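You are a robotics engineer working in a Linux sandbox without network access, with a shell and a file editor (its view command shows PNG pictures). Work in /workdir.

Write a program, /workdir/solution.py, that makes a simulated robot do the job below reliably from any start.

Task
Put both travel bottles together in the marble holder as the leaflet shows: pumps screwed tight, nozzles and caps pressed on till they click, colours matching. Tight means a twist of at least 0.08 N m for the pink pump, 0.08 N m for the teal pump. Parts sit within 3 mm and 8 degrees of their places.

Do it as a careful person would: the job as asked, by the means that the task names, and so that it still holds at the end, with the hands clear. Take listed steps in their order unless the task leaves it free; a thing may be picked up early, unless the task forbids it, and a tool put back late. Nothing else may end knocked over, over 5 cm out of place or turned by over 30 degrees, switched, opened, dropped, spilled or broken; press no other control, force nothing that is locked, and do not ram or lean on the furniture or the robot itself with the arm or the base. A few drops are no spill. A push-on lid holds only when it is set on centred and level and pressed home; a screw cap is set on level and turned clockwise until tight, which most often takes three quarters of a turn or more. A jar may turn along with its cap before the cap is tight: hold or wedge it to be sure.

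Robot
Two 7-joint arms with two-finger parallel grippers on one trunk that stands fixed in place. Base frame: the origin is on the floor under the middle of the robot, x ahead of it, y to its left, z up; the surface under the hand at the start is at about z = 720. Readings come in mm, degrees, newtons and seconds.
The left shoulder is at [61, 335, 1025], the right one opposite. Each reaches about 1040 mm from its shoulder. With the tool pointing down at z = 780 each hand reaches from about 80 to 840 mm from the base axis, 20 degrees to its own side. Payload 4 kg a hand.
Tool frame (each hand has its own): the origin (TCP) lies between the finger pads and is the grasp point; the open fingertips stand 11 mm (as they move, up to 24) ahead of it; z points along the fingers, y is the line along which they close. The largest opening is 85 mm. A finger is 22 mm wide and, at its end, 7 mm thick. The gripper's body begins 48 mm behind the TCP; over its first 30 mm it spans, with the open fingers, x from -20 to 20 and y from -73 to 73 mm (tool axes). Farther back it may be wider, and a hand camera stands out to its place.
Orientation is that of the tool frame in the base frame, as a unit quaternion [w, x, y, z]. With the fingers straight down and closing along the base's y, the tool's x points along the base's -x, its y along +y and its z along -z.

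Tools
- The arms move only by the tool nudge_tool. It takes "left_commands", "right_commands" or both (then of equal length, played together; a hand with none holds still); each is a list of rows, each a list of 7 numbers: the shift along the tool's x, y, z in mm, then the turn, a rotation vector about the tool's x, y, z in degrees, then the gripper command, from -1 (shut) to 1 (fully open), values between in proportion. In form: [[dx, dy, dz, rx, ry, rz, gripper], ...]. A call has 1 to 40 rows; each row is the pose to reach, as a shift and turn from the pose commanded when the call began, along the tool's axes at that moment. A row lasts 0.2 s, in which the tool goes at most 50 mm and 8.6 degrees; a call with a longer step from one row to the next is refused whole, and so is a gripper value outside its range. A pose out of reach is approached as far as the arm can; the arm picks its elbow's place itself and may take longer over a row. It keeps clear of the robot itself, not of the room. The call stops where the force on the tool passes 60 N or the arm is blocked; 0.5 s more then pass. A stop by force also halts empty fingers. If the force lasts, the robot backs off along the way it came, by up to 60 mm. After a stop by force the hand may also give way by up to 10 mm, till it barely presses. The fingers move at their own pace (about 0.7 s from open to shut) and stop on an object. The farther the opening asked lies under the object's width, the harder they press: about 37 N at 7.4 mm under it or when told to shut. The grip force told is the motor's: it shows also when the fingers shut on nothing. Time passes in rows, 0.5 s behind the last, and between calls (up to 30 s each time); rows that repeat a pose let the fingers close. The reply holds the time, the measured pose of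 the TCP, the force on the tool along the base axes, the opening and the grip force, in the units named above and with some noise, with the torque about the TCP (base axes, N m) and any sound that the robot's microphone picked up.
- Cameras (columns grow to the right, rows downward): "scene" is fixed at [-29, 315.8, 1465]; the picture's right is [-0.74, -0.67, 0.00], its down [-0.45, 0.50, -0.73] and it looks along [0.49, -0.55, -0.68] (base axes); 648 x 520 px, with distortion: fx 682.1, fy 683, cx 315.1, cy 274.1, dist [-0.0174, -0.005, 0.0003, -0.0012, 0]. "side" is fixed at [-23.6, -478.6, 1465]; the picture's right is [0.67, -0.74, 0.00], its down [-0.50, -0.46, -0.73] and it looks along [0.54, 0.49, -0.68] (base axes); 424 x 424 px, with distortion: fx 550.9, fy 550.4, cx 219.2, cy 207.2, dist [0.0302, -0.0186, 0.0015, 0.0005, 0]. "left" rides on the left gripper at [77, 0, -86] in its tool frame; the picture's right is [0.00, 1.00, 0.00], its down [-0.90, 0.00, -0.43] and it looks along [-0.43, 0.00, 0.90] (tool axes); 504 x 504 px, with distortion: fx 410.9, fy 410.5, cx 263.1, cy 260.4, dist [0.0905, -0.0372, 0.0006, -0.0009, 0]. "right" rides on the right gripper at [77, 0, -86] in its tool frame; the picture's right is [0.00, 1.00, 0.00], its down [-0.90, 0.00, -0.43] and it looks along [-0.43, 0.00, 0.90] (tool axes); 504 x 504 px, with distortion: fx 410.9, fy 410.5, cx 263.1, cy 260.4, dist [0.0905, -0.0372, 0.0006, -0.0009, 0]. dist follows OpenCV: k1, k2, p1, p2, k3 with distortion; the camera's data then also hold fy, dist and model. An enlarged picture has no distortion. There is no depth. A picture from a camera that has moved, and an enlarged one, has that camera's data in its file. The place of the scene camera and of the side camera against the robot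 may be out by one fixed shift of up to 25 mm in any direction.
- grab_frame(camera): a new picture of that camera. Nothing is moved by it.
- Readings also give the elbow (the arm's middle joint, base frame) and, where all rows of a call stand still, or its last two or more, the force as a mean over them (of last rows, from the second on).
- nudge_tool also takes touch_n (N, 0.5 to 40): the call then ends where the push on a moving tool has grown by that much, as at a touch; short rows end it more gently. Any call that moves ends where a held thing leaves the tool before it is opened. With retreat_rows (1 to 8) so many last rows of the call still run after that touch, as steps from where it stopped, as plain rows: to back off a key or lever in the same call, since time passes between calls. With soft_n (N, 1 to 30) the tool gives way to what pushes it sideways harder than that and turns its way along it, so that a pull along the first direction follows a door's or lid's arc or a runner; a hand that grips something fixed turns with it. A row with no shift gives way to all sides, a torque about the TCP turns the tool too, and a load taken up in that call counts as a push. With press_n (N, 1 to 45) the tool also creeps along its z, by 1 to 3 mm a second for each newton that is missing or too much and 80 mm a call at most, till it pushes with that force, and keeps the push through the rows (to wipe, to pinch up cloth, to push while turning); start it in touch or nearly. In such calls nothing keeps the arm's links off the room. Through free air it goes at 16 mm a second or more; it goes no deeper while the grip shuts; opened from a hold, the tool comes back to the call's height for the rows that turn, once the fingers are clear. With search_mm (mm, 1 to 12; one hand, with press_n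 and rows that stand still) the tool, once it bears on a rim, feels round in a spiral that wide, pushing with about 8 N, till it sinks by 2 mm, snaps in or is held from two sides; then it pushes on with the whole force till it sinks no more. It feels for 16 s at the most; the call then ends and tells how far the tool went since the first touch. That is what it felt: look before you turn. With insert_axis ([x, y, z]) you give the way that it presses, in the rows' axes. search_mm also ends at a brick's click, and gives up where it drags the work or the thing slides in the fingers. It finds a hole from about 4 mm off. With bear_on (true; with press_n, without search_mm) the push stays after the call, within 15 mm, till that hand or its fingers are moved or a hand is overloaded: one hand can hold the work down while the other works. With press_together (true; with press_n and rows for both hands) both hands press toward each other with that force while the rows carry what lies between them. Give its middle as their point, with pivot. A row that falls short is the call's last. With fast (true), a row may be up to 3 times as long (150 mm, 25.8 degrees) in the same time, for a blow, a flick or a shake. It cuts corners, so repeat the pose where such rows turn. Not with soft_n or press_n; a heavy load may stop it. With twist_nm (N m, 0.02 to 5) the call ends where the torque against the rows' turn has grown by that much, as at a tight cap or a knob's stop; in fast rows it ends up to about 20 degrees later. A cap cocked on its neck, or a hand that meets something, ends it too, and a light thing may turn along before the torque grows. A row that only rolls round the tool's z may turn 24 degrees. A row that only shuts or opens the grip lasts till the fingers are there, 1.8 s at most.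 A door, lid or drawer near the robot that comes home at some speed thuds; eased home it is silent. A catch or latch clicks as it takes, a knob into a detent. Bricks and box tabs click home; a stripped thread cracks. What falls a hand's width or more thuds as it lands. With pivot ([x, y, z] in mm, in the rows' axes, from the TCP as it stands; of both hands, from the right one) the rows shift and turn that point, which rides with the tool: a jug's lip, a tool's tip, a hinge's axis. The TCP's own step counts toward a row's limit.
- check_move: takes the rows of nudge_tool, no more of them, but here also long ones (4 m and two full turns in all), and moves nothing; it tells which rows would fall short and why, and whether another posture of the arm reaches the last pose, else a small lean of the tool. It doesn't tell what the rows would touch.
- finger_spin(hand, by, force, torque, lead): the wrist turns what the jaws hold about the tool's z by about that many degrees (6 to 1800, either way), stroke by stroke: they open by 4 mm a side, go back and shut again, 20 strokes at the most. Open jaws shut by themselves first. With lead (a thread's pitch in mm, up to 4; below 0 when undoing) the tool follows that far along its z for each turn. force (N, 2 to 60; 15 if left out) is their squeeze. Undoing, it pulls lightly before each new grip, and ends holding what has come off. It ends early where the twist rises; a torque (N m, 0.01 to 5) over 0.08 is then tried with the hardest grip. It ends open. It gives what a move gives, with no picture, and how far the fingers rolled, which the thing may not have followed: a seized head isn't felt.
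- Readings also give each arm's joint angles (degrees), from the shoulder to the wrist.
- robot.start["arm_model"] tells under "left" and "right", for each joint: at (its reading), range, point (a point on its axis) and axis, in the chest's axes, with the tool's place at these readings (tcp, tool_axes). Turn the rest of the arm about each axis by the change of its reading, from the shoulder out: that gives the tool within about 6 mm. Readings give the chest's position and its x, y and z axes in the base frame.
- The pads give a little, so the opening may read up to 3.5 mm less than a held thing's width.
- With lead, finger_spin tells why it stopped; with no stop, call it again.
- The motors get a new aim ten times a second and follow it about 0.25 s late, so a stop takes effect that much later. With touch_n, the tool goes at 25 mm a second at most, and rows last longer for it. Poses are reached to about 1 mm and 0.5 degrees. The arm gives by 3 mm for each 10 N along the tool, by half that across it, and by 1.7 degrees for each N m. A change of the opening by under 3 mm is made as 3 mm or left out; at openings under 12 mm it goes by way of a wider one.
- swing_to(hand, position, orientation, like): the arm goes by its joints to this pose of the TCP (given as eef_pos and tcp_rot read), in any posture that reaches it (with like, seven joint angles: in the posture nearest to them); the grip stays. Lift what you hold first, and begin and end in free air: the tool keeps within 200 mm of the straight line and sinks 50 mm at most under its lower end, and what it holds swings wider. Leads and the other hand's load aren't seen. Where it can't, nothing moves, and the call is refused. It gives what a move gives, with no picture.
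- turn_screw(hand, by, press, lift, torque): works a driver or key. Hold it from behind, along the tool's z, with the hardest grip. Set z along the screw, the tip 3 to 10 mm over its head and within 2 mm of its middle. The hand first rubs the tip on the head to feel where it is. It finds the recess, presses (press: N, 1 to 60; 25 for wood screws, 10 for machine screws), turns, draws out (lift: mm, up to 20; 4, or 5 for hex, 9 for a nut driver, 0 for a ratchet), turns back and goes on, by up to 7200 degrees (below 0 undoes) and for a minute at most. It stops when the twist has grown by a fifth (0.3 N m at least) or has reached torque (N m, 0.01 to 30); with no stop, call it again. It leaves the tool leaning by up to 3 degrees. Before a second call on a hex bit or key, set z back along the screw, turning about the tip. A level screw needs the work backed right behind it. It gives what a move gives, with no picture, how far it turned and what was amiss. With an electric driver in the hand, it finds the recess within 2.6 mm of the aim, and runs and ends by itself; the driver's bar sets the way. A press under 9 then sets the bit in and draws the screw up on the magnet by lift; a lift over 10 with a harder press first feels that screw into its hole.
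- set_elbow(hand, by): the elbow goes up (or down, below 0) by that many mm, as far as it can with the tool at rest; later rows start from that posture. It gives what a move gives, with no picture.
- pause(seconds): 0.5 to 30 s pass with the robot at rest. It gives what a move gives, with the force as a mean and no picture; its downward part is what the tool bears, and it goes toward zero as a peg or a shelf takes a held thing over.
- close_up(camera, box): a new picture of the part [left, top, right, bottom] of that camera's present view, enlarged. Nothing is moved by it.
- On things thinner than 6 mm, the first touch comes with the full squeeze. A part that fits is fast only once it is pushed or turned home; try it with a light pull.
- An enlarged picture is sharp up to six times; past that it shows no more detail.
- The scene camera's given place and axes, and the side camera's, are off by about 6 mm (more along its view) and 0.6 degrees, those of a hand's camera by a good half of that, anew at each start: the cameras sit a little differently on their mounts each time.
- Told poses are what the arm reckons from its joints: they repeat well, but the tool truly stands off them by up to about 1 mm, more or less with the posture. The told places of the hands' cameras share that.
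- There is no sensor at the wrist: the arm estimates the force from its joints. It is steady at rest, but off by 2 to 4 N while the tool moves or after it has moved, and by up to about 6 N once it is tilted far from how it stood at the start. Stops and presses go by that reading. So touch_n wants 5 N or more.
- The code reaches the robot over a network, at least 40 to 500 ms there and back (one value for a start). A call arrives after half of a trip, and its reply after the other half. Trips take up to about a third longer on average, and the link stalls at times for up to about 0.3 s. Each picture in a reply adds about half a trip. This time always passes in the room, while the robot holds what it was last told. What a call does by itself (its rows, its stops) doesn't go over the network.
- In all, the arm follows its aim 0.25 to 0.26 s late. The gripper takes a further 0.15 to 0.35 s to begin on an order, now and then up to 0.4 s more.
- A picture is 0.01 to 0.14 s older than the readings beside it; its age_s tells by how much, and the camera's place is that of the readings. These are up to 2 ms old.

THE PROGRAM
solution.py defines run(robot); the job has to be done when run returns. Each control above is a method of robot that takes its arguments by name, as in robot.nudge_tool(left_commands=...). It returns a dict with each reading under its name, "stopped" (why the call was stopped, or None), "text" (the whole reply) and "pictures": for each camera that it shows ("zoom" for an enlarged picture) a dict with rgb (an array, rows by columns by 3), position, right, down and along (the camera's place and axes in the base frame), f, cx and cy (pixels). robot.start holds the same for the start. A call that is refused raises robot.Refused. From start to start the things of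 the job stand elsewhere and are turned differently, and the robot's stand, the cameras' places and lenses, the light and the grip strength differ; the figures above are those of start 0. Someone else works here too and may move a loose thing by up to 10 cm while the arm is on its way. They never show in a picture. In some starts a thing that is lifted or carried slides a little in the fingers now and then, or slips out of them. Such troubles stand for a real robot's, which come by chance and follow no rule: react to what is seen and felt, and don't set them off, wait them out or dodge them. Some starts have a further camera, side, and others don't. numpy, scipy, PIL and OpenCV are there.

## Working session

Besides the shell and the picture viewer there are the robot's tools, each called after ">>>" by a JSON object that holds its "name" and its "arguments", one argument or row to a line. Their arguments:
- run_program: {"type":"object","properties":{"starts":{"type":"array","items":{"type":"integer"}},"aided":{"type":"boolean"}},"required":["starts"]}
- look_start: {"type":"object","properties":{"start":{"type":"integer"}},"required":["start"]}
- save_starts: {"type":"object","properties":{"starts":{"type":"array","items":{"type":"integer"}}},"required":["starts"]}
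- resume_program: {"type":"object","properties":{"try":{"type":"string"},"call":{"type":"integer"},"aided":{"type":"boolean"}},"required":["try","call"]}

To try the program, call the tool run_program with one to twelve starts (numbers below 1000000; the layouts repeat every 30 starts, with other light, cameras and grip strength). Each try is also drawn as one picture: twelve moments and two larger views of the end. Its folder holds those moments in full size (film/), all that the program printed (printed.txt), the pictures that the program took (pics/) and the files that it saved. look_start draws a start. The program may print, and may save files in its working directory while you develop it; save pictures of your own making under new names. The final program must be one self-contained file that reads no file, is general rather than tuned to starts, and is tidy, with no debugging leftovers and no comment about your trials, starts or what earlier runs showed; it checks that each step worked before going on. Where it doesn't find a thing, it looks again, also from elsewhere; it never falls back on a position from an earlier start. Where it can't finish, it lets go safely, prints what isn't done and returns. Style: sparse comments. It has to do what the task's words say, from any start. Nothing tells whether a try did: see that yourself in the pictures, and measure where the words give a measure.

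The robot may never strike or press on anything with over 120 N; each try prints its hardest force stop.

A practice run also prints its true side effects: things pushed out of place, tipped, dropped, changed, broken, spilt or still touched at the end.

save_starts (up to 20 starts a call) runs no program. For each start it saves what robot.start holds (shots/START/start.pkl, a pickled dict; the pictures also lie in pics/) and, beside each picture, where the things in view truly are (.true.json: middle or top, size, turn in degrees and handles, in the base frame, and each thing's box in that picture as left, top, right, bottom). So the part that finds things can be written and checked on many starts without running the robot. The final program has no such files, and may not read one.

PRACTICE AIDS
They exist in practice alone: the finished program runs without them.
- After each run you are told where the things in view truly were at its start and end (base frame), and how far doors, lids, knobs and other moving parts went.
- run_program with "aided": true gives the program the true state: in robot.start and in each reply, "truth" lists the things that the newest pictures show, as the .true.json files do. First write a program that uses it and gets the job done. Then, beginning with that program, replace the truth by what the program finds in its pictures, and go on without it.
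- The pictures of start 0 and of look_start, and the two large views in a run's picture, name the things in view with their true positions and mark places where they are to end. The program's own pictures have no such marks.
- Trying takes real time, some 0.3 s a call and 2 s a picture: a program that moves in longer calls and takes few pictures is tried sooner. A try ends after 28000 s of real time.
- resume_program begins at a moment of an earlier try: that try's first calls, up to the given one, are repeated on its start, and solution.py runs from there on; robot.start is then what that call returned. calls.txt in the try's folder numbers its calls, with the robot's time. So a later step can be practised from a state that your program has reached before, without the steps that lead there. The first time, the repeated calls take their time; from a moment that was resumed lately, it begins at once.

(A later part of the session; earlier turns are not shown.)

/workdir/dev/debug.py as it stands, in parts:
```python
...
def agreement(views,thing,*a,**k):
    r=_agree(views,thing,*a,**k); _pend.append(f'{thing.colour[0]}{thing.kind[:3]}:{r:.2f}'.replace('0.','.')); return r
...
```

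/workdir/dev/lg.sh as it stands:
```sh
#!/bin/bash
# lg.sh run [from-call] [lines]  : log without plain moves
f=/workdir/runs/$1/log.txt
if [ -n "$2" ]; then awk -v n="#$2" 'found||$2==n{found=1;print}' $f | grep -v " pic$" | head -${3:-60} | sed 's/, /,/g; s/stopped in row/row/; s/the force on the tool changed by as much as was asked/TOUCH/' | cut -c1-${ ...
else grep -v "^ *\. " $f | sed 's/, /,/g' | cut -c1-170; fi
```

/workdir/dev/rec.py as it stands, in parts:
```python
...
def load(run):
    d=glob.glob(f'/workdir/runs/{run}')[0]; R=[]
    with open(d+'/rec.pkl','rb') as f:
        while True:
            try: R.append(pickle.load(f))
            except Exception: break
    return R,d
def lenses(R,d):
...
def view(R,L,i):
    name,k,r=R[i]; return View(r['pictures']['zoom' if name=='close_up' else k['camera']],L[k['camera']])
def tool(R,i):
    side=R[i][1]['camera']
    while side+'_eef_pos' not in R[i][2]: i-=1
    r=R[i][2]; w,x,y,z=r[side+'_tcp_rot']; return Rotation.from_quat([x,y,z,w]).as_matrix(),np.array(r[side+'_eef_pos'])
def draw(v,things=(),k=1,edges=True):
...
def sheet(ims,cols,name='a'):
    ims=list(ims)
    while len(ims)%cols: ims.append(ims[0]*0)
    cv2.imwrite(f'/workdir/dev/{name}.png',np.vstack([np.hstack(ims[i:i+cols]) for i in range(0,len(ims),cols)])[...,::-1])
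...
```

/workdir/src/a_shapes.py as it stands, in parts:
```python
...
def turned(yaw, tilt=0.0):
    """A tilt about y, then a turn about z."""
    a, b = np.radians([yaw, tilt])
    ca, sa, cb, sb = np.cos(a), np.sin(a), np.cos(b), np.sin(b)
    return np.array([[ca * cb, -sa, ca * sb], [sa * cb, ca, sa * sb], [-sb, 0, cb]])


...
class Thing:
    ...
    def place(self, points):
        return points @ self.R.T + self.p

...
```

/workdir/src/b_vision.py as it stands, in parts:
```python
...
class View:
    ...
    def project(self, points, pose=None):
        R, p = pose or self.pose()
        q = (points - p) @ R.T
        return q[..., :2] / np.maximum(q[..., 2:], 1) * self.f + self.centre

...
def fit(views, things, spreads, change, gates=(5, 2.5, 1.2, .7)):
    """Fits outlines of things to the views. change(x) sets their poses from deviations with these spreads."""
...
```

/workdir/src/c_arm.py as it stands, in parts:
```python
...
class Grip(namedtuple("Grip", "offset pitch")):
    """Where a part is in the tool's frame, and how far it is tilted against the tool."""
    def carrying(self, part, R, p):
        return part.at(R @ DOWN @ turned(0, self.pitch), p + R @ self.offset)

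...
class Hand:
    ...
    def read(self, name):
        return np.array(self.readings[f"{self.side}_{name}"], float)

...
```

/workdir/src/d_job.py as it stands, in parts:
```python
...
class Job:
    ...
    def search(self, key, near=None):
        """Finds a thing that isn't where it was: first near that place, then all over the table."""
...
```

>>> {"name": "run_program", "arguments": {
  "starts": [3,6,10,11]
}}

```text
start 3: the program ran to its end; ended at 911 s after 400 calls; force stops 0; side effects: none; picture: runs/017_start3/film.png
truly, at the start (base frame, mm): marble bottle holder middle [493.0, 129.0, 734.0], turned 178.0 degrees; pink travel bottle middle [419.0, 25.0, 755.0], turned -21.0 degrees; teal travel bottle middle [606.0, -78.0, 755.0], turned -27.0 degrees; pink pump middle [371.0, 70.0, 734.0], turned -63.0 degrees; pink nozzle middle [527.0, -193.0, 727.0], turned -68.0 degrees; pink bottle cap middle [400.0, 222.0, 733.0], turned -135.0 degrees; teal pump middle [329.0, -115.0, 734.0], turned -119.0 degrees; teal nozzle middle [580.0, -20.0, 727.0], turned 69.0 degrees; teal bottle cap middle [342.0, 173.0, 733.0], turned 101.0 degrees; opal globe middle [506.0, -247.0, 741.0], turned -180.0 degrees; opal globe middle [579.0, -247.0, 741.0], turned -180.0 degrees; opal globe middle [433.0, -247.0, 741.0], turned -180.0 degrees; vanity mirror middle [508.0, -415.0, 738.0], turned -90.0 degrees; pump rest middle [518.0, -90.0, 749.0], turned -90.0 degrees; leaflet middle [767.0, -415.0, 853.0], turned -90.0 degrees; leaflet middle [777.0, 48.0, 853.0], turned -88.0 degrees
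truly, at the end (base frame, mm): marble bottle holder middle [493.0, 132.0, 734.0], turned 175.0 degrees; pink travel bottle middle [533.0, 129.0, 762.0], turned -7.0 degrees; teal travel bottle middle [453.0, 135.0, 763.0], turned -7.0 degrees; pink pump middle [533.0, 129.0, 777.0], turned -158.0 degrees; pink nozzle middle [527.0, -193.0, 727.0], turned -68.0 degrees; pink bottle cap middle [400.0, 222.0, 733.0], turned -135.0 degrees; teal pump middle [453.0, 135.0, 777.0], turned 117.0 degrees; teal nozzle middle [580.0, -20.0, 727.0], turned 69.0 degrees; teal bottle cap middle [342.0, 173.0, 733.0], turned 101.0 degrees; led module middle [348.0, -488.0, 735.0], turned -180.0 degrees; led module middle [348.0, -441.0, 735.0], turned -180.0 degrees; led module middle [348.0, -394.0, 735.0], turned -180.0 degrees; led module middle [348.0, -347.0, 735.0], turned -180.0 degrees; led module middle [348.0, -300.0, 735.0], turned -180.0 degrees; vanity mirror middle [508.0, -415.0, 738.0], turned -90.0 degrees; opal globe middle [433.0, -247.0, 741.0], turned -180.0 degrees
Retrying: the pink pump would not go into its place
Retrying: the pink pump has moved
Retrying: the pink pump is not in the fingers as it should be
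Retrying: the pink pump would not go into its place
Retrying: the right hand did not get there: out of reach
Retrying: the right hand did not get there: out of reach
Retrying: the right hand did not get there: out of reach
Retrying: the right hand did not get there: out of reach
Retrying: the right hand did not get there: out of reach
Retrying: the right hand did not get there: out of reach
Not done: pink pump, teal pump, pink nozzle, teal nozzle, pink cap, teal cap

start 6: the program ran to its end; ended at 724 s after 393 calls; force stops 0; side effects: none; picture: runs/017_start6/film.png
truly, at the start (base frame, mm): marble bottle holder middle [580.0, 26.0, 734.0], turned -61.0 degrees; pink travel bottle middle [434.0, -60.0, 755.0], turned -151.0 degrees; teal travel bottle middle [524.0, -209.0, 755.0], turned -25.0 degrees; pink pump middle [494.0, 134.0, 734.0], turned 4.0 degrees; pink nozzle middle [675.0, 20.0, 727.0], turned -76.0 degrees; pink bottle cap middle [448.0, -209.0, 733.0], turned 117.0 degrees; teal pump middle [722.0, -134.0, 734.0], turned -44.0 degrees; teal nozzle middle [714.0, -215.0, 727.0], turned -31.0 degrees; teal bottle cap middle [584.0, 174.0, 733.0], turned -11.0 degrees; opal globe middle [533.0, -297.0, 741.0], turned -180.0 degrees; led module middle [448.0, -350.0, 735.0], turned -180.0 degrees; opal globe middle [606.0, -297.0, 741.0], turned -180.0 degrees; led module middle [448.0, -397.0, 735.0], turned -180.0 degrees; pump rest middle [618.0, -140.0, 749.0], turned -90.0 degrees; led module middle [448.0, -444.0, 735.0], turned -180.0 degrees; opal globe middle [679.0, -297.0, 741.0], turned -180.0 degrees
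truly, at the end (base frame, mm): marble bottle holder middle [580.0, 26.0, 734.0], turned -61.0 degrees; pink travel bottle middle [561.0, 61.0, 762.0], turned -151.0 degrees; teal travel bottle middle [599.0, -9.0, 762.0], turned -61.0 degrees; pink pump middle [491.0, -26.0, 733.0], turned -150.0 degrees; pink nozzle middle [675.0, 20.0, 727.0], turned -76.0 degrees; pink bottle cap middle [448.0, -209.0, 733.0], turned 117.0 degrees; teal pump middle [499.0, -112.0, 733.0], turned 0.0 degrees; teal nozzle middle [714.0, -215.0, 727.0], turned -31.0 degrees; teal bottle cap middle [584.0, 174.0, 733.0], turned -11.0 degrees; led module middle [448.0, -491.0, 735.0], turned -180.0 degrees; led module middle [448.0, -444.0, 735.0], turned -180.0 degrees; led module middle [448.0, -538.0, 735.0], turned -180.0 degrees; led module middle [448.0, -397.0, 735.0], turned -180.0 degrees; led module middle [448.0, -350.0, 735.0], turned -180.0 degrees; opal globe middle [533.0, -297.0, 741.0], turned -180.0 degrees
Retrying: the pink pump would not go into its place
Retrying: the pink pump would not go into its place
Retrying: the pink pump would not go into its place
Retrying: the pink pump would not go into its place
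Retrying: the pink pump would not go into its place
Retrying: the right hand did not get there: out of reach
Retrying: the teal pump is not in the fingers as it should be
Retrying: the teal pump would not go into its place
Retrying: the teal pump would not go into its place
Retrying: the teal pump is not in the fingers as it should be
Not done: pink pump, teal pump, pink nozzle, teal nozzle, pink cap, teal cap

start 10: the program ran to its end; ended at 898 s after 437 calls; force stops 0; side effects: none; picture: runs/017_start10/film.png
truly, at the start (base frame, mm): marble bottle holder middle [489.0, -60.0, 734.0], turned -94.0 degrees; pink travel bottle middle [359.0, 23.0, 755.0], turned -136.0 degrees; teal travel bottle middle [323.0, -37.0, 755.0], turned -5.0 degrees; pink pump middle [374.0, -222.0, 734.0], turned 54.0 degrees; pink nozzle middle [301.0, 142.0, 727.0], turned 18.0 degrees; pink bottle cap middle [319.0, 96.0, 733.0], turned 142.0 degrees; teal pump middle [576.0, -46.0, 734.0], turned 56.0 degrees; teal nozzle middle [578.0, -91.0, 727.0], turned -9.0 degrees; teal bottle cap middle [420.0, 78.0, 733.0], turned 120.0 degrees; pump rest middle [518.0, -190.0, 749.0], turned -90.0 degrees; opal globe middle [506.0, -347.0, 741.0], turned 180.0 degrees; opal globe middle [433.0, -347.0, 741.0], turned 180.0 degrees; opal globe middle [579.0, -347.0, 741.0], turned 180.0 degrees; led module middle [348.0, -400.0, 735.0], turned 180.0 degrees; leaflet middle [750.0, -62.0, 853.0], turned -92.0 degrees; led module middle [348.0, -447.0, 735.0], turned 180.0 degrees
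truly, at the end (base frame, mm): marble bottle holder middle [489.0, -59.0, 734.0], turned -95.0 degrees; pink travel bottle middle [493.0, -20.0, 762.0], turned -97.0 degrees; teal travel bottle middle [486.0, -100.0, 762.0], turned -5.0 degrees; pink pump middle [493.0, -20.0, 777.0], turned -113.0 degrees; pink nozzle middle [301.0, 142.0, 727.0], turned 18.0 degrees; pink bottle cap middle [319.0, 96.0, 733.0], turned 142.0 degrees; teal pump middle [393.0, -62.0, 733.0], turned -60.0 degrees; teal nozzle middle [578.0, -91.0, 727.0], turned -9.0 degrees; teal bottle cap middle [420.0, 78.0, 733.0], turned 120.0 degrees; led module middle [348.0, -494.0, 735.0], turned 180.0 degrees; led module middle [348.0, -447.0, 735.0], turned 180.0 degrees; led module middle [348.0, -541.0, 735.0], turned 180.0 degrees; led module middle [348.0, -400.0, 735.0], turned 180.0 degrees; led module middle [348.0, -588.0, 735.0], turned 180.0 degrees; opal globe middle [433.0, -347.0, 741.0], turned 180.0 degrees; vanity mirror middle [508.0, -515.0, 738.0], turned -90.0 degrees
Retrying: the left hand did not get there: out of reach
Retrying: the left hand did not get there: out of reach
Retrying: the left hand did not get there: out of reach
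Retrying: the left hand did not get there: out of reach
Retrying: the left hand did not get there: out of reach
Retrying: the teal pump has moved
Retrying: the teal pump would not go into its place
Retrying: the teal pump would not go into its place
Retrying: the teal pump would not go into its place
Retrying: the teal pump would not go into its place
Not done: pink pump, teal pump, pink nozzle, teal nozzle, pink cap, teal cap

start 11: the program ran to its end; ended at 565 s after 228 calls; force stops 0; side effects: none; picture: runs/017_start11/film.png
truly, at the start (base frame, mm): marble bottle holder middle [425.0, 30.0, 734.0], turned 87.0 degrees; pink travel bottle middle [636.0, -156.0, 755.0], turned 107.0 degrees; teal travel bottle middle [308.0, 48.0, 755.0], turned -120.0 degrees; pink pump middle [298.0, -155.0, 734.0], turned -75.0 degrees; pink nozzle middle [529.0, -40.0, 727.0], turned 82.0 degrees; pink bottle cap middle [370.0, 140.0, 733.0], turned -162.0 degrees; teal pump middle [563.0, 3.0, 734.0], turned -122.0 degrees; teal nozzle middle [428.0, -152.0, 727.0], turned 36.0 degrees; teal bottle cap middle [506.0, 130.0, 733.0], turned -76.0 degrees; pump rest middle [518.0, -140.0, 749.0], turned -90.0 degrees; opal globe middle [506.0, -297.0, 741.0], turned -180.0 degrees; opal globe middle [433.0, -297.0, 741.0], turned -180.0 degrees; opal globe middle [579.0, -297.0, 741.0], turned -180.0 degrees; led module middle [348.0, -350.0, 735.0], turned -180.0 degrees; led module middle [348.0, -397.0, 735.0], turned -180.0 degrees; vanity mirror middle [508.0, -465.0, 738.0], turned -90.0 degrees
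truly, at the end (base frame, mm): marble bottle holder middle [425.0, 30.0, 734.0], turned 87.0 degrees; pink travel bottle middle [424.0, -10.0, 762.0], turned 87.0 degrees; teal travel bottle middle [427.0, 70.0, 763.0], turned -93.0 degrees; pink pump middle [424.0, -10.0, 777.0], turned 108.0 degrees; pink nozzle middle [424.0, -10.0, 816.0], turned 90.0 degrees; pink bottle cap middle [370.0, 140.0, 733.0], turned -162.0 degrees; teal pump middle [563.0, 3.0, 734.0], turned -122.0 degrees; teal nozzle middle [428.0, -152.0, 727.0], turned 36.0 degrees; teal bottle cap middle [506.0, 130.0, 733.0], turned -76.0 degrees; led module middle [348.0, -491.0, 735.0], turned -180.0 degrees; led module middle [348.0, -444.0, 735.0], turned -180.0 degrees; led module middle [348.0, -538.0, 735.0], turned -180.0 degrees; led module middle [348.0, -397.0, 735.0], turned -180.0 degrees; led module middle [348.0, -350.0, 735.0], turned -180.0 degrees; vanity mirror middle [508.0, -465.0, 738.0], turned -90.0 degrees; opal globe middle [433.0, -297.0, 741.0], turned -180.0 degrees
Retrying: the right hand did not get there: out of reach
Retrying: the right hand did not get there: out of reach
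Retrying: the right hand did not get there: out of reach
Retrying: the right hand did not get there: out of reach
Retrying: the right hand did not get there: out of reach
Retrying: the right hand did not get there: out of reach
Retrying: the right hand did not get there: out of reach
Retrying: the right hand did not get there: out of reach
Retrying: the right hand did not get there: out of reach
Retrying: the left hand did not get there: out of reach
Not done: teal pump, pink nozzle, teal nozzle, pink cap, teal cap
```

```bash
cd /workdir; for s in 3 10 11; do echo == $s; grep -B4 "!! .*out of reach" runs/017_start$s/log.txt | grep -v "^--" | sed 's/, /,/g' | cut -c1-200 | head -11; done
```

```text
== 3
   . #283  r {'press_n': 13,'twist_nm': 0.7} 603.9 [533.7,129.0,813.1] F [-2.8,-2.8,13.1] Mz 0.42 w 26.4 J [49,60,15,51,-13,70,-96] 
   . #284  r  605.8 [533.6,128.9,813.2] F [-0.2,-0.9,1.4] Mz 0.01 w 39.7 J [50,60,15,51,-13,70,-97] 
   -> True 
  . #285  r  607.2 [533.3,128.6,857.0] F [-2.5,1.4,-0.4] Mz -0.04 w 39.7 J [49,58,15,48,-13,76,-98] 
  !! the right hand did not get there: out of reach
   . #334  r {'press_n': 13,'twist_nm': 0.7} 792.1 [454.8,134.4,814.2] F [-4.2,-5.1,13.4] Mz 0.39 w 26.7 J [54,53,9,67,-8,60,-74] 
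   . #335  r  793.8 [454.8,134.3,814.2] F [-2.6,-1.0,0.3] Mz -0.01 w 38.8 J [54,53,9,67,-8,60,-74] 
   -> True 
  . #336  r  795.2 [453.7,135.2,857.2] F [-2.6,0.7,-0.5] Mz -0.01 w 38.8 J [54,50,9,64,-8,66,-74] 
  !! the right hand did not get there: out of reach
   . #349  r {'press_n': 13,'twist_nm': 0.7} 819.4 [453.6,135.6,811.6] F [-3.5,0.3,11.8] Mz 0.46 w 26.7 J [60,54,22,68,-21,62,-126] 
== 10
   . #170  l {'press_n': 13,'twist_nm': 0.7} 375.8 [492.0,-19.8,812.8] F [-2.0,1.2,13.0] Mz 0.39 w 26.8 J [22,51,-32,80,30,57,89] 
   . #171  l  377.8 [491.9,-19.7,812.9] F [0.1,-0.3,1.7] Mz 0.08 w 38.7 J [22,51,-32,80,30,56,89] 
   -> True 
  . #172  l  379.1 [492.4,-18.6,858.2] F [-0.7,0.4,0.0] Mz -0.08 w 38.7 J [21,48,-33,78,28,63,91] 
  !! the left hand did not get there: out of reach
   . #185  l {'press_n': 13,'twist_nm': 0.7} 401.6 [495.2,-20.0,810.8] F [-2.1,1.2,14.0] Mz 0.45 w 26.8 J [17,55,-42,79,39,60,128] 
   . #186  l  403.4 [495.2,-19.9,810.9] F [0.5,0.4,0.2] Mz -0.04 w 38.5 J [17,55,-42,80,39,60,128] 
   -> True 
  . #187  l  404.8 [493.7,-19.7,856.7] F [1.4,1.6,-0.5] Mz -0.01 w 38.5 J [17,51,-44,77,37,66,130] 
  !! the left hand did not get there: out of reach
   . #200  l {'press_n': 13,'twist_nm': 0.7} 426.9 [494.5,-19.9,812.1] F [-1.2,0.0,13.9] Mz 0.5 w 26.5 J [17,54,-42,80,39,60,128] 
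== 11
  -> 0.73 
mount [teal,pump]
 . #168  r  426.4 [334.6,-232.1,972.7] F [-1.9,0.0,-0.6] Mz 0.06 w 85.2 J [-20,6,-43,117,-175,-59,-130] 
 . #169  r  430.9 [302.0,-457.2,1069.7] F [-1.2,-2.0,2.6] Mz -0.03 w 85.2 J [-154,6,-128,106,-175,-78,-175] {'right hand out of reach,approached as far as the arm can': 'row 18 (row 18: joint 5,7 at i
 !! the right hand did not get there: out of reach
recover
mount [teal,pump]
 . #170  r  431.9 [301.1,-459.5,1070.6] F [-1.5,-1.1,2.2] Mz -0.03 w 85.2 J [-154,6,-128,105,-175,-78,-175] {'right hand out of reach,approached as far as the arm can': 'row 1 (row 1: joint 5,7 at its
 !! the right hand did not get there: out of reach
recover
mount [teal,pump]
```

```bash
cd /workdir && dev/lg.sh 017_start3 276 14 220; grep -n "^28[2-5]" runs/017_start3/calls.txt | cut -c1-400; echo; awk '/mount \[pink,pump/{f=1} f' runs/017_start11/log.txt | grep "^ *\. " | grep -v pic | sed 's/, /,/g; s/ F \[[^]]*\] Mz [^ ]*//' | cut -c1-150 | head -48
```

```text
  . #276  r  505.1 [534.5,128.6,864.8] F [-2.8,1.3,0.6] Mz 0.08 w 85.2 J [52,59,25,47,-22,78,-124] 
  . #277  r  506.6 [534.5,128.6,865.5] F [-3.1,0.5,1.0] Mz 0.09 w 40.3 J [52,59,25,47,-22,78,-124] 
  . #278  r {'touch_n': 8} 510.0 [534.5,128.6,821.1] F [-1.3,1.1,0.9] Mz 0.12 w 40.3 J [53,61,25,50,-22,73,-123] 
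  . #279 finger_spin r {'by': 720,'force': 15,'torque': 0.15,'lead': 3} 569.9 [532.8,128.6,816.8] F [-1.9,2.1,1.3] Mz -0.06 w 40.9 J [52,61,22,51,-19,72,-125] {'fingers rolled': '720.0','strokes': '5'}
  . #280 finger_spin r {'by': 360,'force': 15,'torque': 0.08,'lead': 3} 596.4 [533.5,128.6,815.6] F [-1.0,1.2,1.4] Mz 0.06 w 40.9 J [47,60,7,51,-7,69,-65] {'stopped': 'the twist at the wrist rose to the torque asked for'
  tighten right <pink pump [534.4,128.6,801.2] y104 l0.5>
   . #281  r  597.6 [533.7,128.6,816.3] F [-1.9,1.5,2.2] Mz -0.05 w 40.9 J [47,60,9,50,-8,70,-70] 
   . #282  r  599.1 [533.5,128.7,815.3] F [-1.6,0.8,2.5] Mz -0.01 w 26.7 J [47,60,9,50,-8,70,-70] 
   . #283  r {'press_n': 13,'twist_nm': 0.7} 603.9 [533.7,129.0,813.1] F [-2.8,-2.8,13.1] Mz 0.42 w 26.4 J [49,60,15,51,-13,70,-96] 
   . #284  r  605.8 [533.6,128.9,813.2] F [-0.2,-0.9,1.4] Mz 0.01 w 39.7 J [50,60,15,51,-13,70,-97] 
   -> True 
  . #285  r  607.2 [533.3,128.6,857.0] F [-2.5,1.4,-0.4] Mz -0.04 w 39.7 J [49,58,15,48,-13,76,-98] 
  !! the right hand did not get there: out of reach
recover
282:282 599.1 s nudge_tool
283:283 603.9 s nudge_tool
284:284 605.8 s nudge_tool
285:285 607.2 s nudge_tool

  . #109  r  199.4 [290.9,-90.9,867.8] w 84.9 J [94,45,48,104,-6,67,-125] 
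  . #110 set_elbow r {'by': 150} 201.5 [290.7,-90.9,868.0] w 84.9 J [76,38,18,103,12,68,-146] {'right hand out of reach,approached as far as the arm c
  . #112  r  203.6 [300.5,-165.5,868.4] w 84.9 J [65,22,18,123,14,48,-133] 
  . #113  r  205.4 [300.1,-165.0,868.5] w 41.1 J [65,22,18,123,14,48,-133] 
  . #114  r {'touch_n': 8} 211.4 [300.0,-165.1,784.3] w 41.1 J [64,35,18,127,13,31,-135] 
  . #116  r  212.9 [300.2,-166.0,782.3] w 41.1 J [64,35,18,127,13,31,-135] 
  . #117  r {'touch_n': 8} 215.8 [300.1,-165.4,749.8] w 41.1 J [64,41,18,128,12,25,-136] 
  . #118  r  217.4 [300.2,-165.4,750.0] w 26.7 J [64,41,18,128,12,25,-136] 
  . #119  r  220.9 [299.8,-164.7,871.5] w 26.7 J [65,22,17,123,14,48,-133] 
  . #120  r  225.7 [326.1,-135.3,871.9] w 26.7 J [40,11,-3,140,35,12,-53] 
  . #121  r  230.4 [352.4,-104.6,872.3] w 26.7 J [-24,48,-74,115,36,48,56] 
  . #122 set_elbow r {'by': 150} 233.5 [352.6,-104.9,872.1] w 26.7 J [6,26,-19,116,-17,42,109] {'right hand out of reach,approached as far as the arm 
  . #123  r  235.6 [352.4,-105.0,784.4] w 26.7 J [6,38,-20,120,-17,26,113] 
  . #124  r {'touch_n': 6} 238.8 [353.2,-104.9,750.0] w 26.7 J [6,44,-21,121,-16,21,114] 
  . #125  r  240.3 [353.2,-104.9,749.0] w 37.2 J [7,44,-20,121,-16,21,114] 
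  . #126  r  242.1 [352.9,-104.8,773.3] w 37.2 J [8,40,-19,120,-18,25,114] 
  . #127  r  244.1 [352.8,-105.1,868.0] w 37.2 J [6,27,-20,116,-16,42,109] 
  . #128  r  248.8 [323.7,-54.2,867.2] w 37.2 J [15,29,-57,142,-75,-42,51] 
  . #129  r  253.3 [295.9,-5.1,866.2] w 37.2 J [56,54,-37,88,-132,-96,12] 
  . #131  r  255.6 [342.9,-91.7,866.0] w 37.2 J [45,48,-36,102,-128,-87,12] 
  . #132  r  257.3 [342.8,-91.5,865.9] w 41.1 J [45,48,-36,102,-128,-87,12] 
  . #133  r {'touch_n': 8} 263.3 [342.8,-91.9,782.1] w 41.1 J [47,58,-32,102,-123,-81,5] 
  . #135  r  264.9 [342.7,-91.5,780.1] w 41.1 J [47,58,-32,102,-123,-80,5] 
  . #136  r {'touch_n': 8} 267.8 [342.6,-91.4,747.2] w 41.1 J [48,62,-31,102,-121,-78,2] 
  . #137  r  269.8 [342.5,-91.2,747.2] w 26.7 J [48,62,-31,102,-121,-78,2] 
  . #138  r  272.4 [342.4,-91.5,869.3] w 26.7 J [45,48,-36,102,-128,-88,12] 
  . #139  r  277.0 [459.4,-79.2,909.7] w 26.7 J [-30,68,-78,91,-156,-61,77] 
  . #140 set_elbow r {'by': 150} 278.7 [459.3,-79.1,909.9] w 26.7 J [-27,58,-63,91,-175,-58,92] {'right hand out of reach,approached as far as the arm
  . #142  r  281.3 [429.6,-21.1,902.2] w 26.7 J [-25,68,-74,96,-162,-51,78] 
  . #143  r  282.9 [429.5,-20.8,872.3] w 26.7 J [-25,74,-77,96,-154,-51,73] 
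  . #144  r {'touch_n': 7} 287.8 [429.9,-22.2,813.4] w 26.4 J [-25,79,-73,97,-149,-47,75] {'stopped': 'stopped in row 19 (right hand): the force on th
 . #145  r  289.6 [430.1,-21.2,813.5] w 37.2 J [-24,79,-73,97,-149,-47,75] 
 . #146  r  291.3 [430.0,-21.1,839.5] w 37.2 J [-25,77,-75,97,-150,-49,74] 
 . #147  r  292.7 [429.1,-23.0,872.2] w 37.2 J [-26,74,-78,97,-152,-51,72] 
   . #148  r  294.4 [429.2,-22.2,872.0] w 84.9 J [-26,75,-78,97,-152,-51,72] 
   . #149  r  300.4 [369.0,-35.5,864.8] w 84.9 J [24,32,-28,105,-160,-48,-62] 
   . #151  r  302.3 [369.3,13.7,865.3] w 84.9 J [30,36,-27,98,-160,-52,-66] 
  . #153  r  305.0 [422.8,-9.8,865.3] w 84.9 J [24,38,-28,93,-159,-54,-59] 
  . #154  r  307.0 [422.7,-9.8,865.4] w 40.8 J [24,38,-28,93,-159,-54,-59] 
  . #155  r {'touch_n': 8} 310.5 [423.0,-9.2,821.7] w 40.8 J [25,42,-26,96,-157,-48,-61] 
  . #156 finger_spin r {'by': 720,'force': 15,'torque': 0.15,'lead': 3} 372.9 [422.2,-10.8,816.0] w 39.6 J [18,46,-39,96,-145,-51,-71] {'fingers rolle
  . #157 finger_spin r {'by': 360,'force': 15,'torque': 0.08,'lead': 3} 401.1 [422.7,-11.1,814.7] w 40.5 J [10,53,-54,96,-131,-58,-16] {'stopped': 'th
   . #158  r  404.7 [422.6,-10.9,814.5] w 40.5 J [18,46,-39,96,-145,-51,-71] 
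   . #159  r  406.3 [422.6,-10.8,814.6] w 26.7 J [18,46,-39,96,-145,-51,-71] 
   . #160  r {'press_n': 13,'twist_nm': 0.7} 410.5 [423.3,-11.0,812.6] w 26.4 J [22,44,-31,96,-151,-48,-95] 
   . #161  r  412.5 [423.3,-11.1,812.7] w 39.6 J [22,44,-31,96,-151,-48,-95] 
  . #162  r  414.1 [422.8,-11.3,860.2] w 39.6 J [20,40,-34,94,-154,-54,-93] 
   . #163  r  415.8 [422.7,-11.3,859.9] w 85.2 J [20,40,-34,94,-154,-54,-93] 
```

```bash
cd /workdir && for s in 6 10 3; do echo == $s; awk '/mount \[pink,pump/{f=1} f' runs/017_start$s/log.txt | awk '/ set_on /{f=1} /!!|inspect|put_down/{if(f)print; f=0} f' | grep -v "check_\| pic" | grep "touch_n\|->\|!!\|inspect\|set_on" | sed 's/, /,/g; s/J \[[^]]*\]//; s/stopped in row/row/; s/(\(left\|right\) hand): the force on the tool changed.*/TOUCH/; s/{.touch_n.: 7}//' | cut -c1-190 | head -24; done
```

```text
== 6
 set_on right
   ->  Grip([-0.5,-0.1,17.4],56.4) | agree ppum:.69
   ->  Grip([-0.2,-0.2,17.3],56.4) | agree ppum:.71
   ->  Grip([0.1,-0.1,16.9],56.4) | agree ppum:.71
   ->  Grip([0.3,-0.1,16.9],56.2) | agree ppum:.72
  !! the pink pump would not go into its place | agree pbot:.96
 set_on right
   ->  Grip([0.0,-0.1,17.4],57.0) | agree ppum:.71
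   ->  Grip([0.3,0.2,17.1],56.8) | agree ppum:.68
   ->  Grip([0.3,0.1,17.4],56.7) | agree ppum:.68
   ->  Grip([0.3,0.0,17.3],56.6) | agree ppum:.70
  !! the pink pump would not go into its place | agree pbot:.94
 set_on right
   ->  Grip([-0.7,-0.1,17.1],56.3) | agree ppum:.75
   ->  Grip([-0.7,-0.6,17.2],56.2) | agree ppum:.71
   ->  Grip([-0.4,-0.4,17.1],56.3) | agree ppum:.70
   ->  Grip([-0.3,-0.4,16.9],56.3) | agree ppum:.78
  !! the pink pump would not go into its place | agree pbot:.98
 set_on right
   ->  Grip([0.5,-0.2,16.8],55.2) | agree ppum:.75
   ->  Grip([0.8,-0.1,16.4],55.9) | agree ppum:.80
   ->  Grip([1.3,-0.3,16.2],56.1) | agree ppum:.75
   ->  Grip([1.5,0.1,16.0],56.3) | agree ppum:.75
  !! the pink pump would not go into its place | agree pbot:.98
== 10
 set_on left
   ->  Grip([-2.4,-0.1,16.5],48.7) | agree ppum:.58
   -> True <marble holder [484.1,-62.3,747.2] y-99 l0.0>[<pink bottle [490.6,-24.7,757.0] y-92 l0.0>] | agree mhol:.95 pbot:.46 tbot:.36 mhol:.95 pbot:.46 tbot:.36 mhol:.72 pbot:.58 tbot:.13
   ->  Grip([-2.8,0.1,17.3],48.2) | agree ppum:.67
   -> True <marble holder [489.0,-59.6,747.2] y-94 l0.0>[<pink bottle [490.8,-23.0,757.0] y-91 l0.0>] | agree mhol:.80 pbot:.55 tbot:.19 mhol:.98 pbot:.52 tbot:.62 mhol:.32 pbot:.58 tbot:.03
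  . #142  l  247.4 [496.8,-9.6,815.2] F [0.0,1.7,2.1] Mz 0.11 w 26.8  {'stopped': 'row 19 TOUCH
   ->  Grip([-3.1,0.1,17.4],48.2) | agree ppum:.62
  . #148  l  259.6 [496.1,-9.0,814.7] F [0.0,0.9,0.9] Mz 0.03 w 26.8  {'stopped': 'row 19 TOUCH
   ->  Grip([-3.2,0.1,17.4],48.2) | agree ppum:.64
  . #154  l  272.1 [495.6,-9.3,813.3] F [-0.4,-2.1,1.7] Mz 0.0 w 26.8  {'stopped': 'row 19 TOUCH
  inspect left <pink pump [490.7,-23.7,804.2] y-109 l0.6>
 set_on left
   ->  Grip([-0.6,0.5,17.0],49.7) | agree tpum:.61
   -> True <marble holder [489.1,-59.4,747.2] y-95 l0.0>[<teal bottle [485.9,-98.7,757.0] y174 l0.0>] | agree mhol:.19 pbot:.33 tbot:.57 mhol:.19 pbot:.33 tbot:.57 mhol:.13 pbot:.01 tbot:.62
  . #288  l  617.4 [490.4,-86.6,863.6] F [-1.5,1.0,0.9] Mz 0.2 w 26.5  {'stopped': 'row 5 TOUCH
   ->  Grip([-0.6,-0.1,16.6],49.6) | agree tpum:.66
  . #295  l  634.7 [473.6,-101.6,864.0] F [0.7,1.4,1.4] Mz -0.15 w 26.5  {'stopped': 'row 6 TOUCH
   ->  Grip([-0.4,0.1,17.0],49.8) | agree tpum:.65
   -> True <marble holder [489.2,-59.7,747.2] y-95 l0.0>[<teal bottle [486.3,-98.4,757.0] y174 l0.0>] | agree mhol:.13 pbot:.34 tbot:.68 mhol:.13 pbot:.34 tbot:.68 mhol:.04 pbot:.00 tbot:.70
  . #302  l  650.4 [491.0,-86.3,863.7] F [1.0,1.6,2.2] Mz -0.14 w 26.5  {'stopped': 'row 6 TOUCH
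   ->  Grip([-0.5,0.2,16.9],49.8) | agree tpum:.66
   -> True <marble holder [488.7,-60.3,747.2] y-95 l0.0>[<teal bottle [485.8,-99.1,757.0] y174 l0.0>] | agree mhol:.12 pbot:.34 tbot:.70 mhol:.12 pbot:.34 tbot:.70 mhol:.00 pbot:.00 tbot:.72
  . #308  l  659.5 [490.3,-87.0,863.8] F [0.3,2.3,1.4] Mz 0.05 w 26.5  {'stopped': 'row 5 TOUCH
  !! the teal pump would not go into its place
== 3
 set_on right
   ->  Grip([-2.2,-0.7,17.7],49.4) | agree ppum:.69
   ->  Grip([-1.7,-0.6,17.9],49.3) | agree ppum:.64
  . #128  r  222.1 [520.4,132.7,864.1] F [-2.7,-0.8,0.0] Mz 0.17 w 26.7  {'stopped': 'row 6 TOUCH
   ->  Grip([-2.6,-0.6,18.3],48.6) | agree ppum:.60
  . #134  r  230.7 [519.6,133.5,864.1] F [-2.0,0.2,0.5] Mz 0.12 w 26.7  {'stopped': 'row 5 TOUCH
   ->  Grip([-3.2,-0.7,18.9],48.6) | agree ppum:.62
  . #140  r  240.0 [518.6,133.8,852.4] F [-3.5,-0.9,-0.2] Mz 0.29 w 26.7  {'stopped': 'row 9 TOUCH
  !! the pink pump would not go into its place | agree pbot:.97
 set_on right
   ->  Grip([-2.3,0.5,17.6],49.1) | agree ppum:.62
   ->  Grip([-2.1,0.8,17.9],48.9) | agree ppum:.61
  . #199  r  368.2 [538.1,114.8,863.7] F [-1.2,1.9,0.6] Mz 0.12 w 26.7  {'stopped': 'row 6 TOUCH
   ->  Grip([-3.2,0.9,18.2],48.3) | agree ppum:.59
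  . #205  r  377.5 [538.6,113.2,851.7] F [-2.5,0.9,-1.6] Mz -0.1 w 26.4  {'stopped': 'row 9 TOUCH
   !! the pink pump is not in the fingers as it should be | agree ppum:.47 ppum:.46
 set_on right
   ->  Grip([-1.7,1.0,17.1],49.1) | agree ppum:.62
   ->  Grip([-1.8,1.0,17.3],48.9) | agree ppum:.62
  . #231  r  425.3 [538.3,115.4,863.7] F [-1.1,0.9,1.2] Mz 0.14 w 26.4  {'stopped': 'row 5 TOUCH
   ->  Grip([-2.0,1.3,17.6],48.6) | agree ppum:.59
  . #237  r  434.6 [539.0,114.0,852.6] F [-2.1,1.0,-1.0] Mz 0.02 w 26.4  {'stopped': 'row 9 TOUCH
   ->  Grip([-3.2,1.1,18.5],48.4) | agree ppum:.59
  . #243  r  443.9 [539.1,113.7,852.1] F [-0.4,1.2,0.6] Mz 0.16 w 26.4  {'stopped': 'row 9 TOUCH
```

```bash
cd /workdir && for s in 3 10 6; do grep -B1 "check_grip" <(awk '/mount \[pink,pump/{f=1} f' runs/017_start$s/log.txt) | grep pic | head -20 | tr -d '\n'; echo; done; cat > dev/t1.py <<'E'
exec(open('/workdir/dev/rec.py').read().split("if __name__")[0])
T=lambda c,k,y,p,t=0:Thing(c,k,turned(y,t),p)
ims=[]
for run,i,pitch,c in (('017_start3',120,45,'pink'),('017_start10',139,45,'pink'),('017_start10',285,45,'teal'),('017_start6',0,55,'pink')):
    R,d=load(run); L=lenses(R,d)
    lines=open(d+'/log.txt').read().split('mount [%s,pump]'%c,1)[1].split('\n')
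    i=int([re.search(r'#(\d+)',lines[k-1])[1] for k,l in enumerate(lines) if 'check_grip' in l][0])
    v=view(R,L,i); Rt,p=tool(R,i); held=T(c,'pump',0,[0,0,0]); out=[]
    for sp in (.01,5):
        g=[None]
        def ch(x):
            g[0]=Grip(np.array([-1.5,0,17.2])+x[:3],pitch+x[3]); n=g[0].carrying(held,Rt,p); held.R,held.p=n.R,n.p
        fit([v],[held],[1.5,.5,1,sp],ch,(4,2,1,.6)); print(run,i,g[0],agreement([v],held,within=.5))
        im=draw(v,[held],3); q=((v.project(held.place(np.array([[0,0,-56.5],[0,0,22.5]])))+.5)*3).astype(int)
        for w in q: cv2.line(im,(w[0]-25,w[1]),(w[0]+25,w[1]),(0,255,0),1)
        out.append(im[q[0,1]-50:q[0,1]+830,q[0,0]-190:q[0,0]+190] if sp<1 else im[y0-50:y0+830,x0-190:x0+190]); 
        if sp<1: x0,y0=q[0]
    ims+=out
ims=[cv2.resize(i,(285,660),interpolation=cv2.INTER_AREA) for i in ims]
sheet([ims[i] for i in (0,2,4,6,1,3,5,7)],4)
E
python dev/t1.py
```

```text
  . #123 pic  . #125 pic  . #131 pic  . #137 pic  . #194 pic  . #196 pic  . #202 pic  . #208 pic  . #226 pic  . #228 pic  . #234 pic  . #240 pic  . #262 pic  . #264 pic  . #315 pic
  . #137 pic  . #139 pic  . #145 pic  . #151 pic  . #285 pic  . #292 pic  . #299 pic  . #305 pic  . #327 pic  . #333 pic  . #339 pic  . #345 pic  . #367 pic  . #373 pic  . #379 pic  . #385 pic  . #407 pic  . #413 pic  . #419 pic  . #425 pic
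  . #153 pic  . #155 pic  . #157 pic  . #159 pic  . #177 pic  . #179 pic  . #181 pic  . #183 pic  . #201 pic  . #203 pic  . #205 pic  . #207 pic  . #225 pic  . #227 pic  . #229 pic  . #231 pic  . #249 pic  . #251 pic  . #253 pic  . #255 pic
017_start3 123 Grip(offset=array([-3.70588138, -0.66377138, 19.33886587]), pitch=np.float64(45.00026261538486)) 0.6176470588235294
017_start3 123 Grip(offset=array([-2.33182337, -0.80249284, 17.74113653]), pitch=np.float64(49.35056539374377)) 0.6666666666666666
017_start10 137 Grip(offset=array([-2.95040051, -0.17072408, 16.04038244]), pitch=np.float64(45.000087342529966)) 0.49038461538461536
017_start10 137 Grip(offset=array([-2.69153062, -0.13808693, 16.8388857 ]), pitch=np.float64(48.44829405604499)) 0.6190476190476191
017_start10 285 Grip(offset=array([-2.21236341,  0.37925836, 18.00139633]), pitch=np.float64(45.00084231717743)) 0.6470588235294118
017_start10 285 Grip(offset=array([-0.63957357,  0.49775993, 17.14036763]), pitch=np.float64(49.74980044730449)) 0.6285714285714286
017_start6 153 Grip(offset=array([-0.65240563, -0.04760001, 17.26922309]), pitch=np.float64(55.00011911120162)) 0.696078431372549
017_start6 153 Grip(offset=array([-2.9977641 ,  0.1225524 , 17.93988085]), pitch=np.float64(46.703510322578865)) 0.5533980582524272
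```

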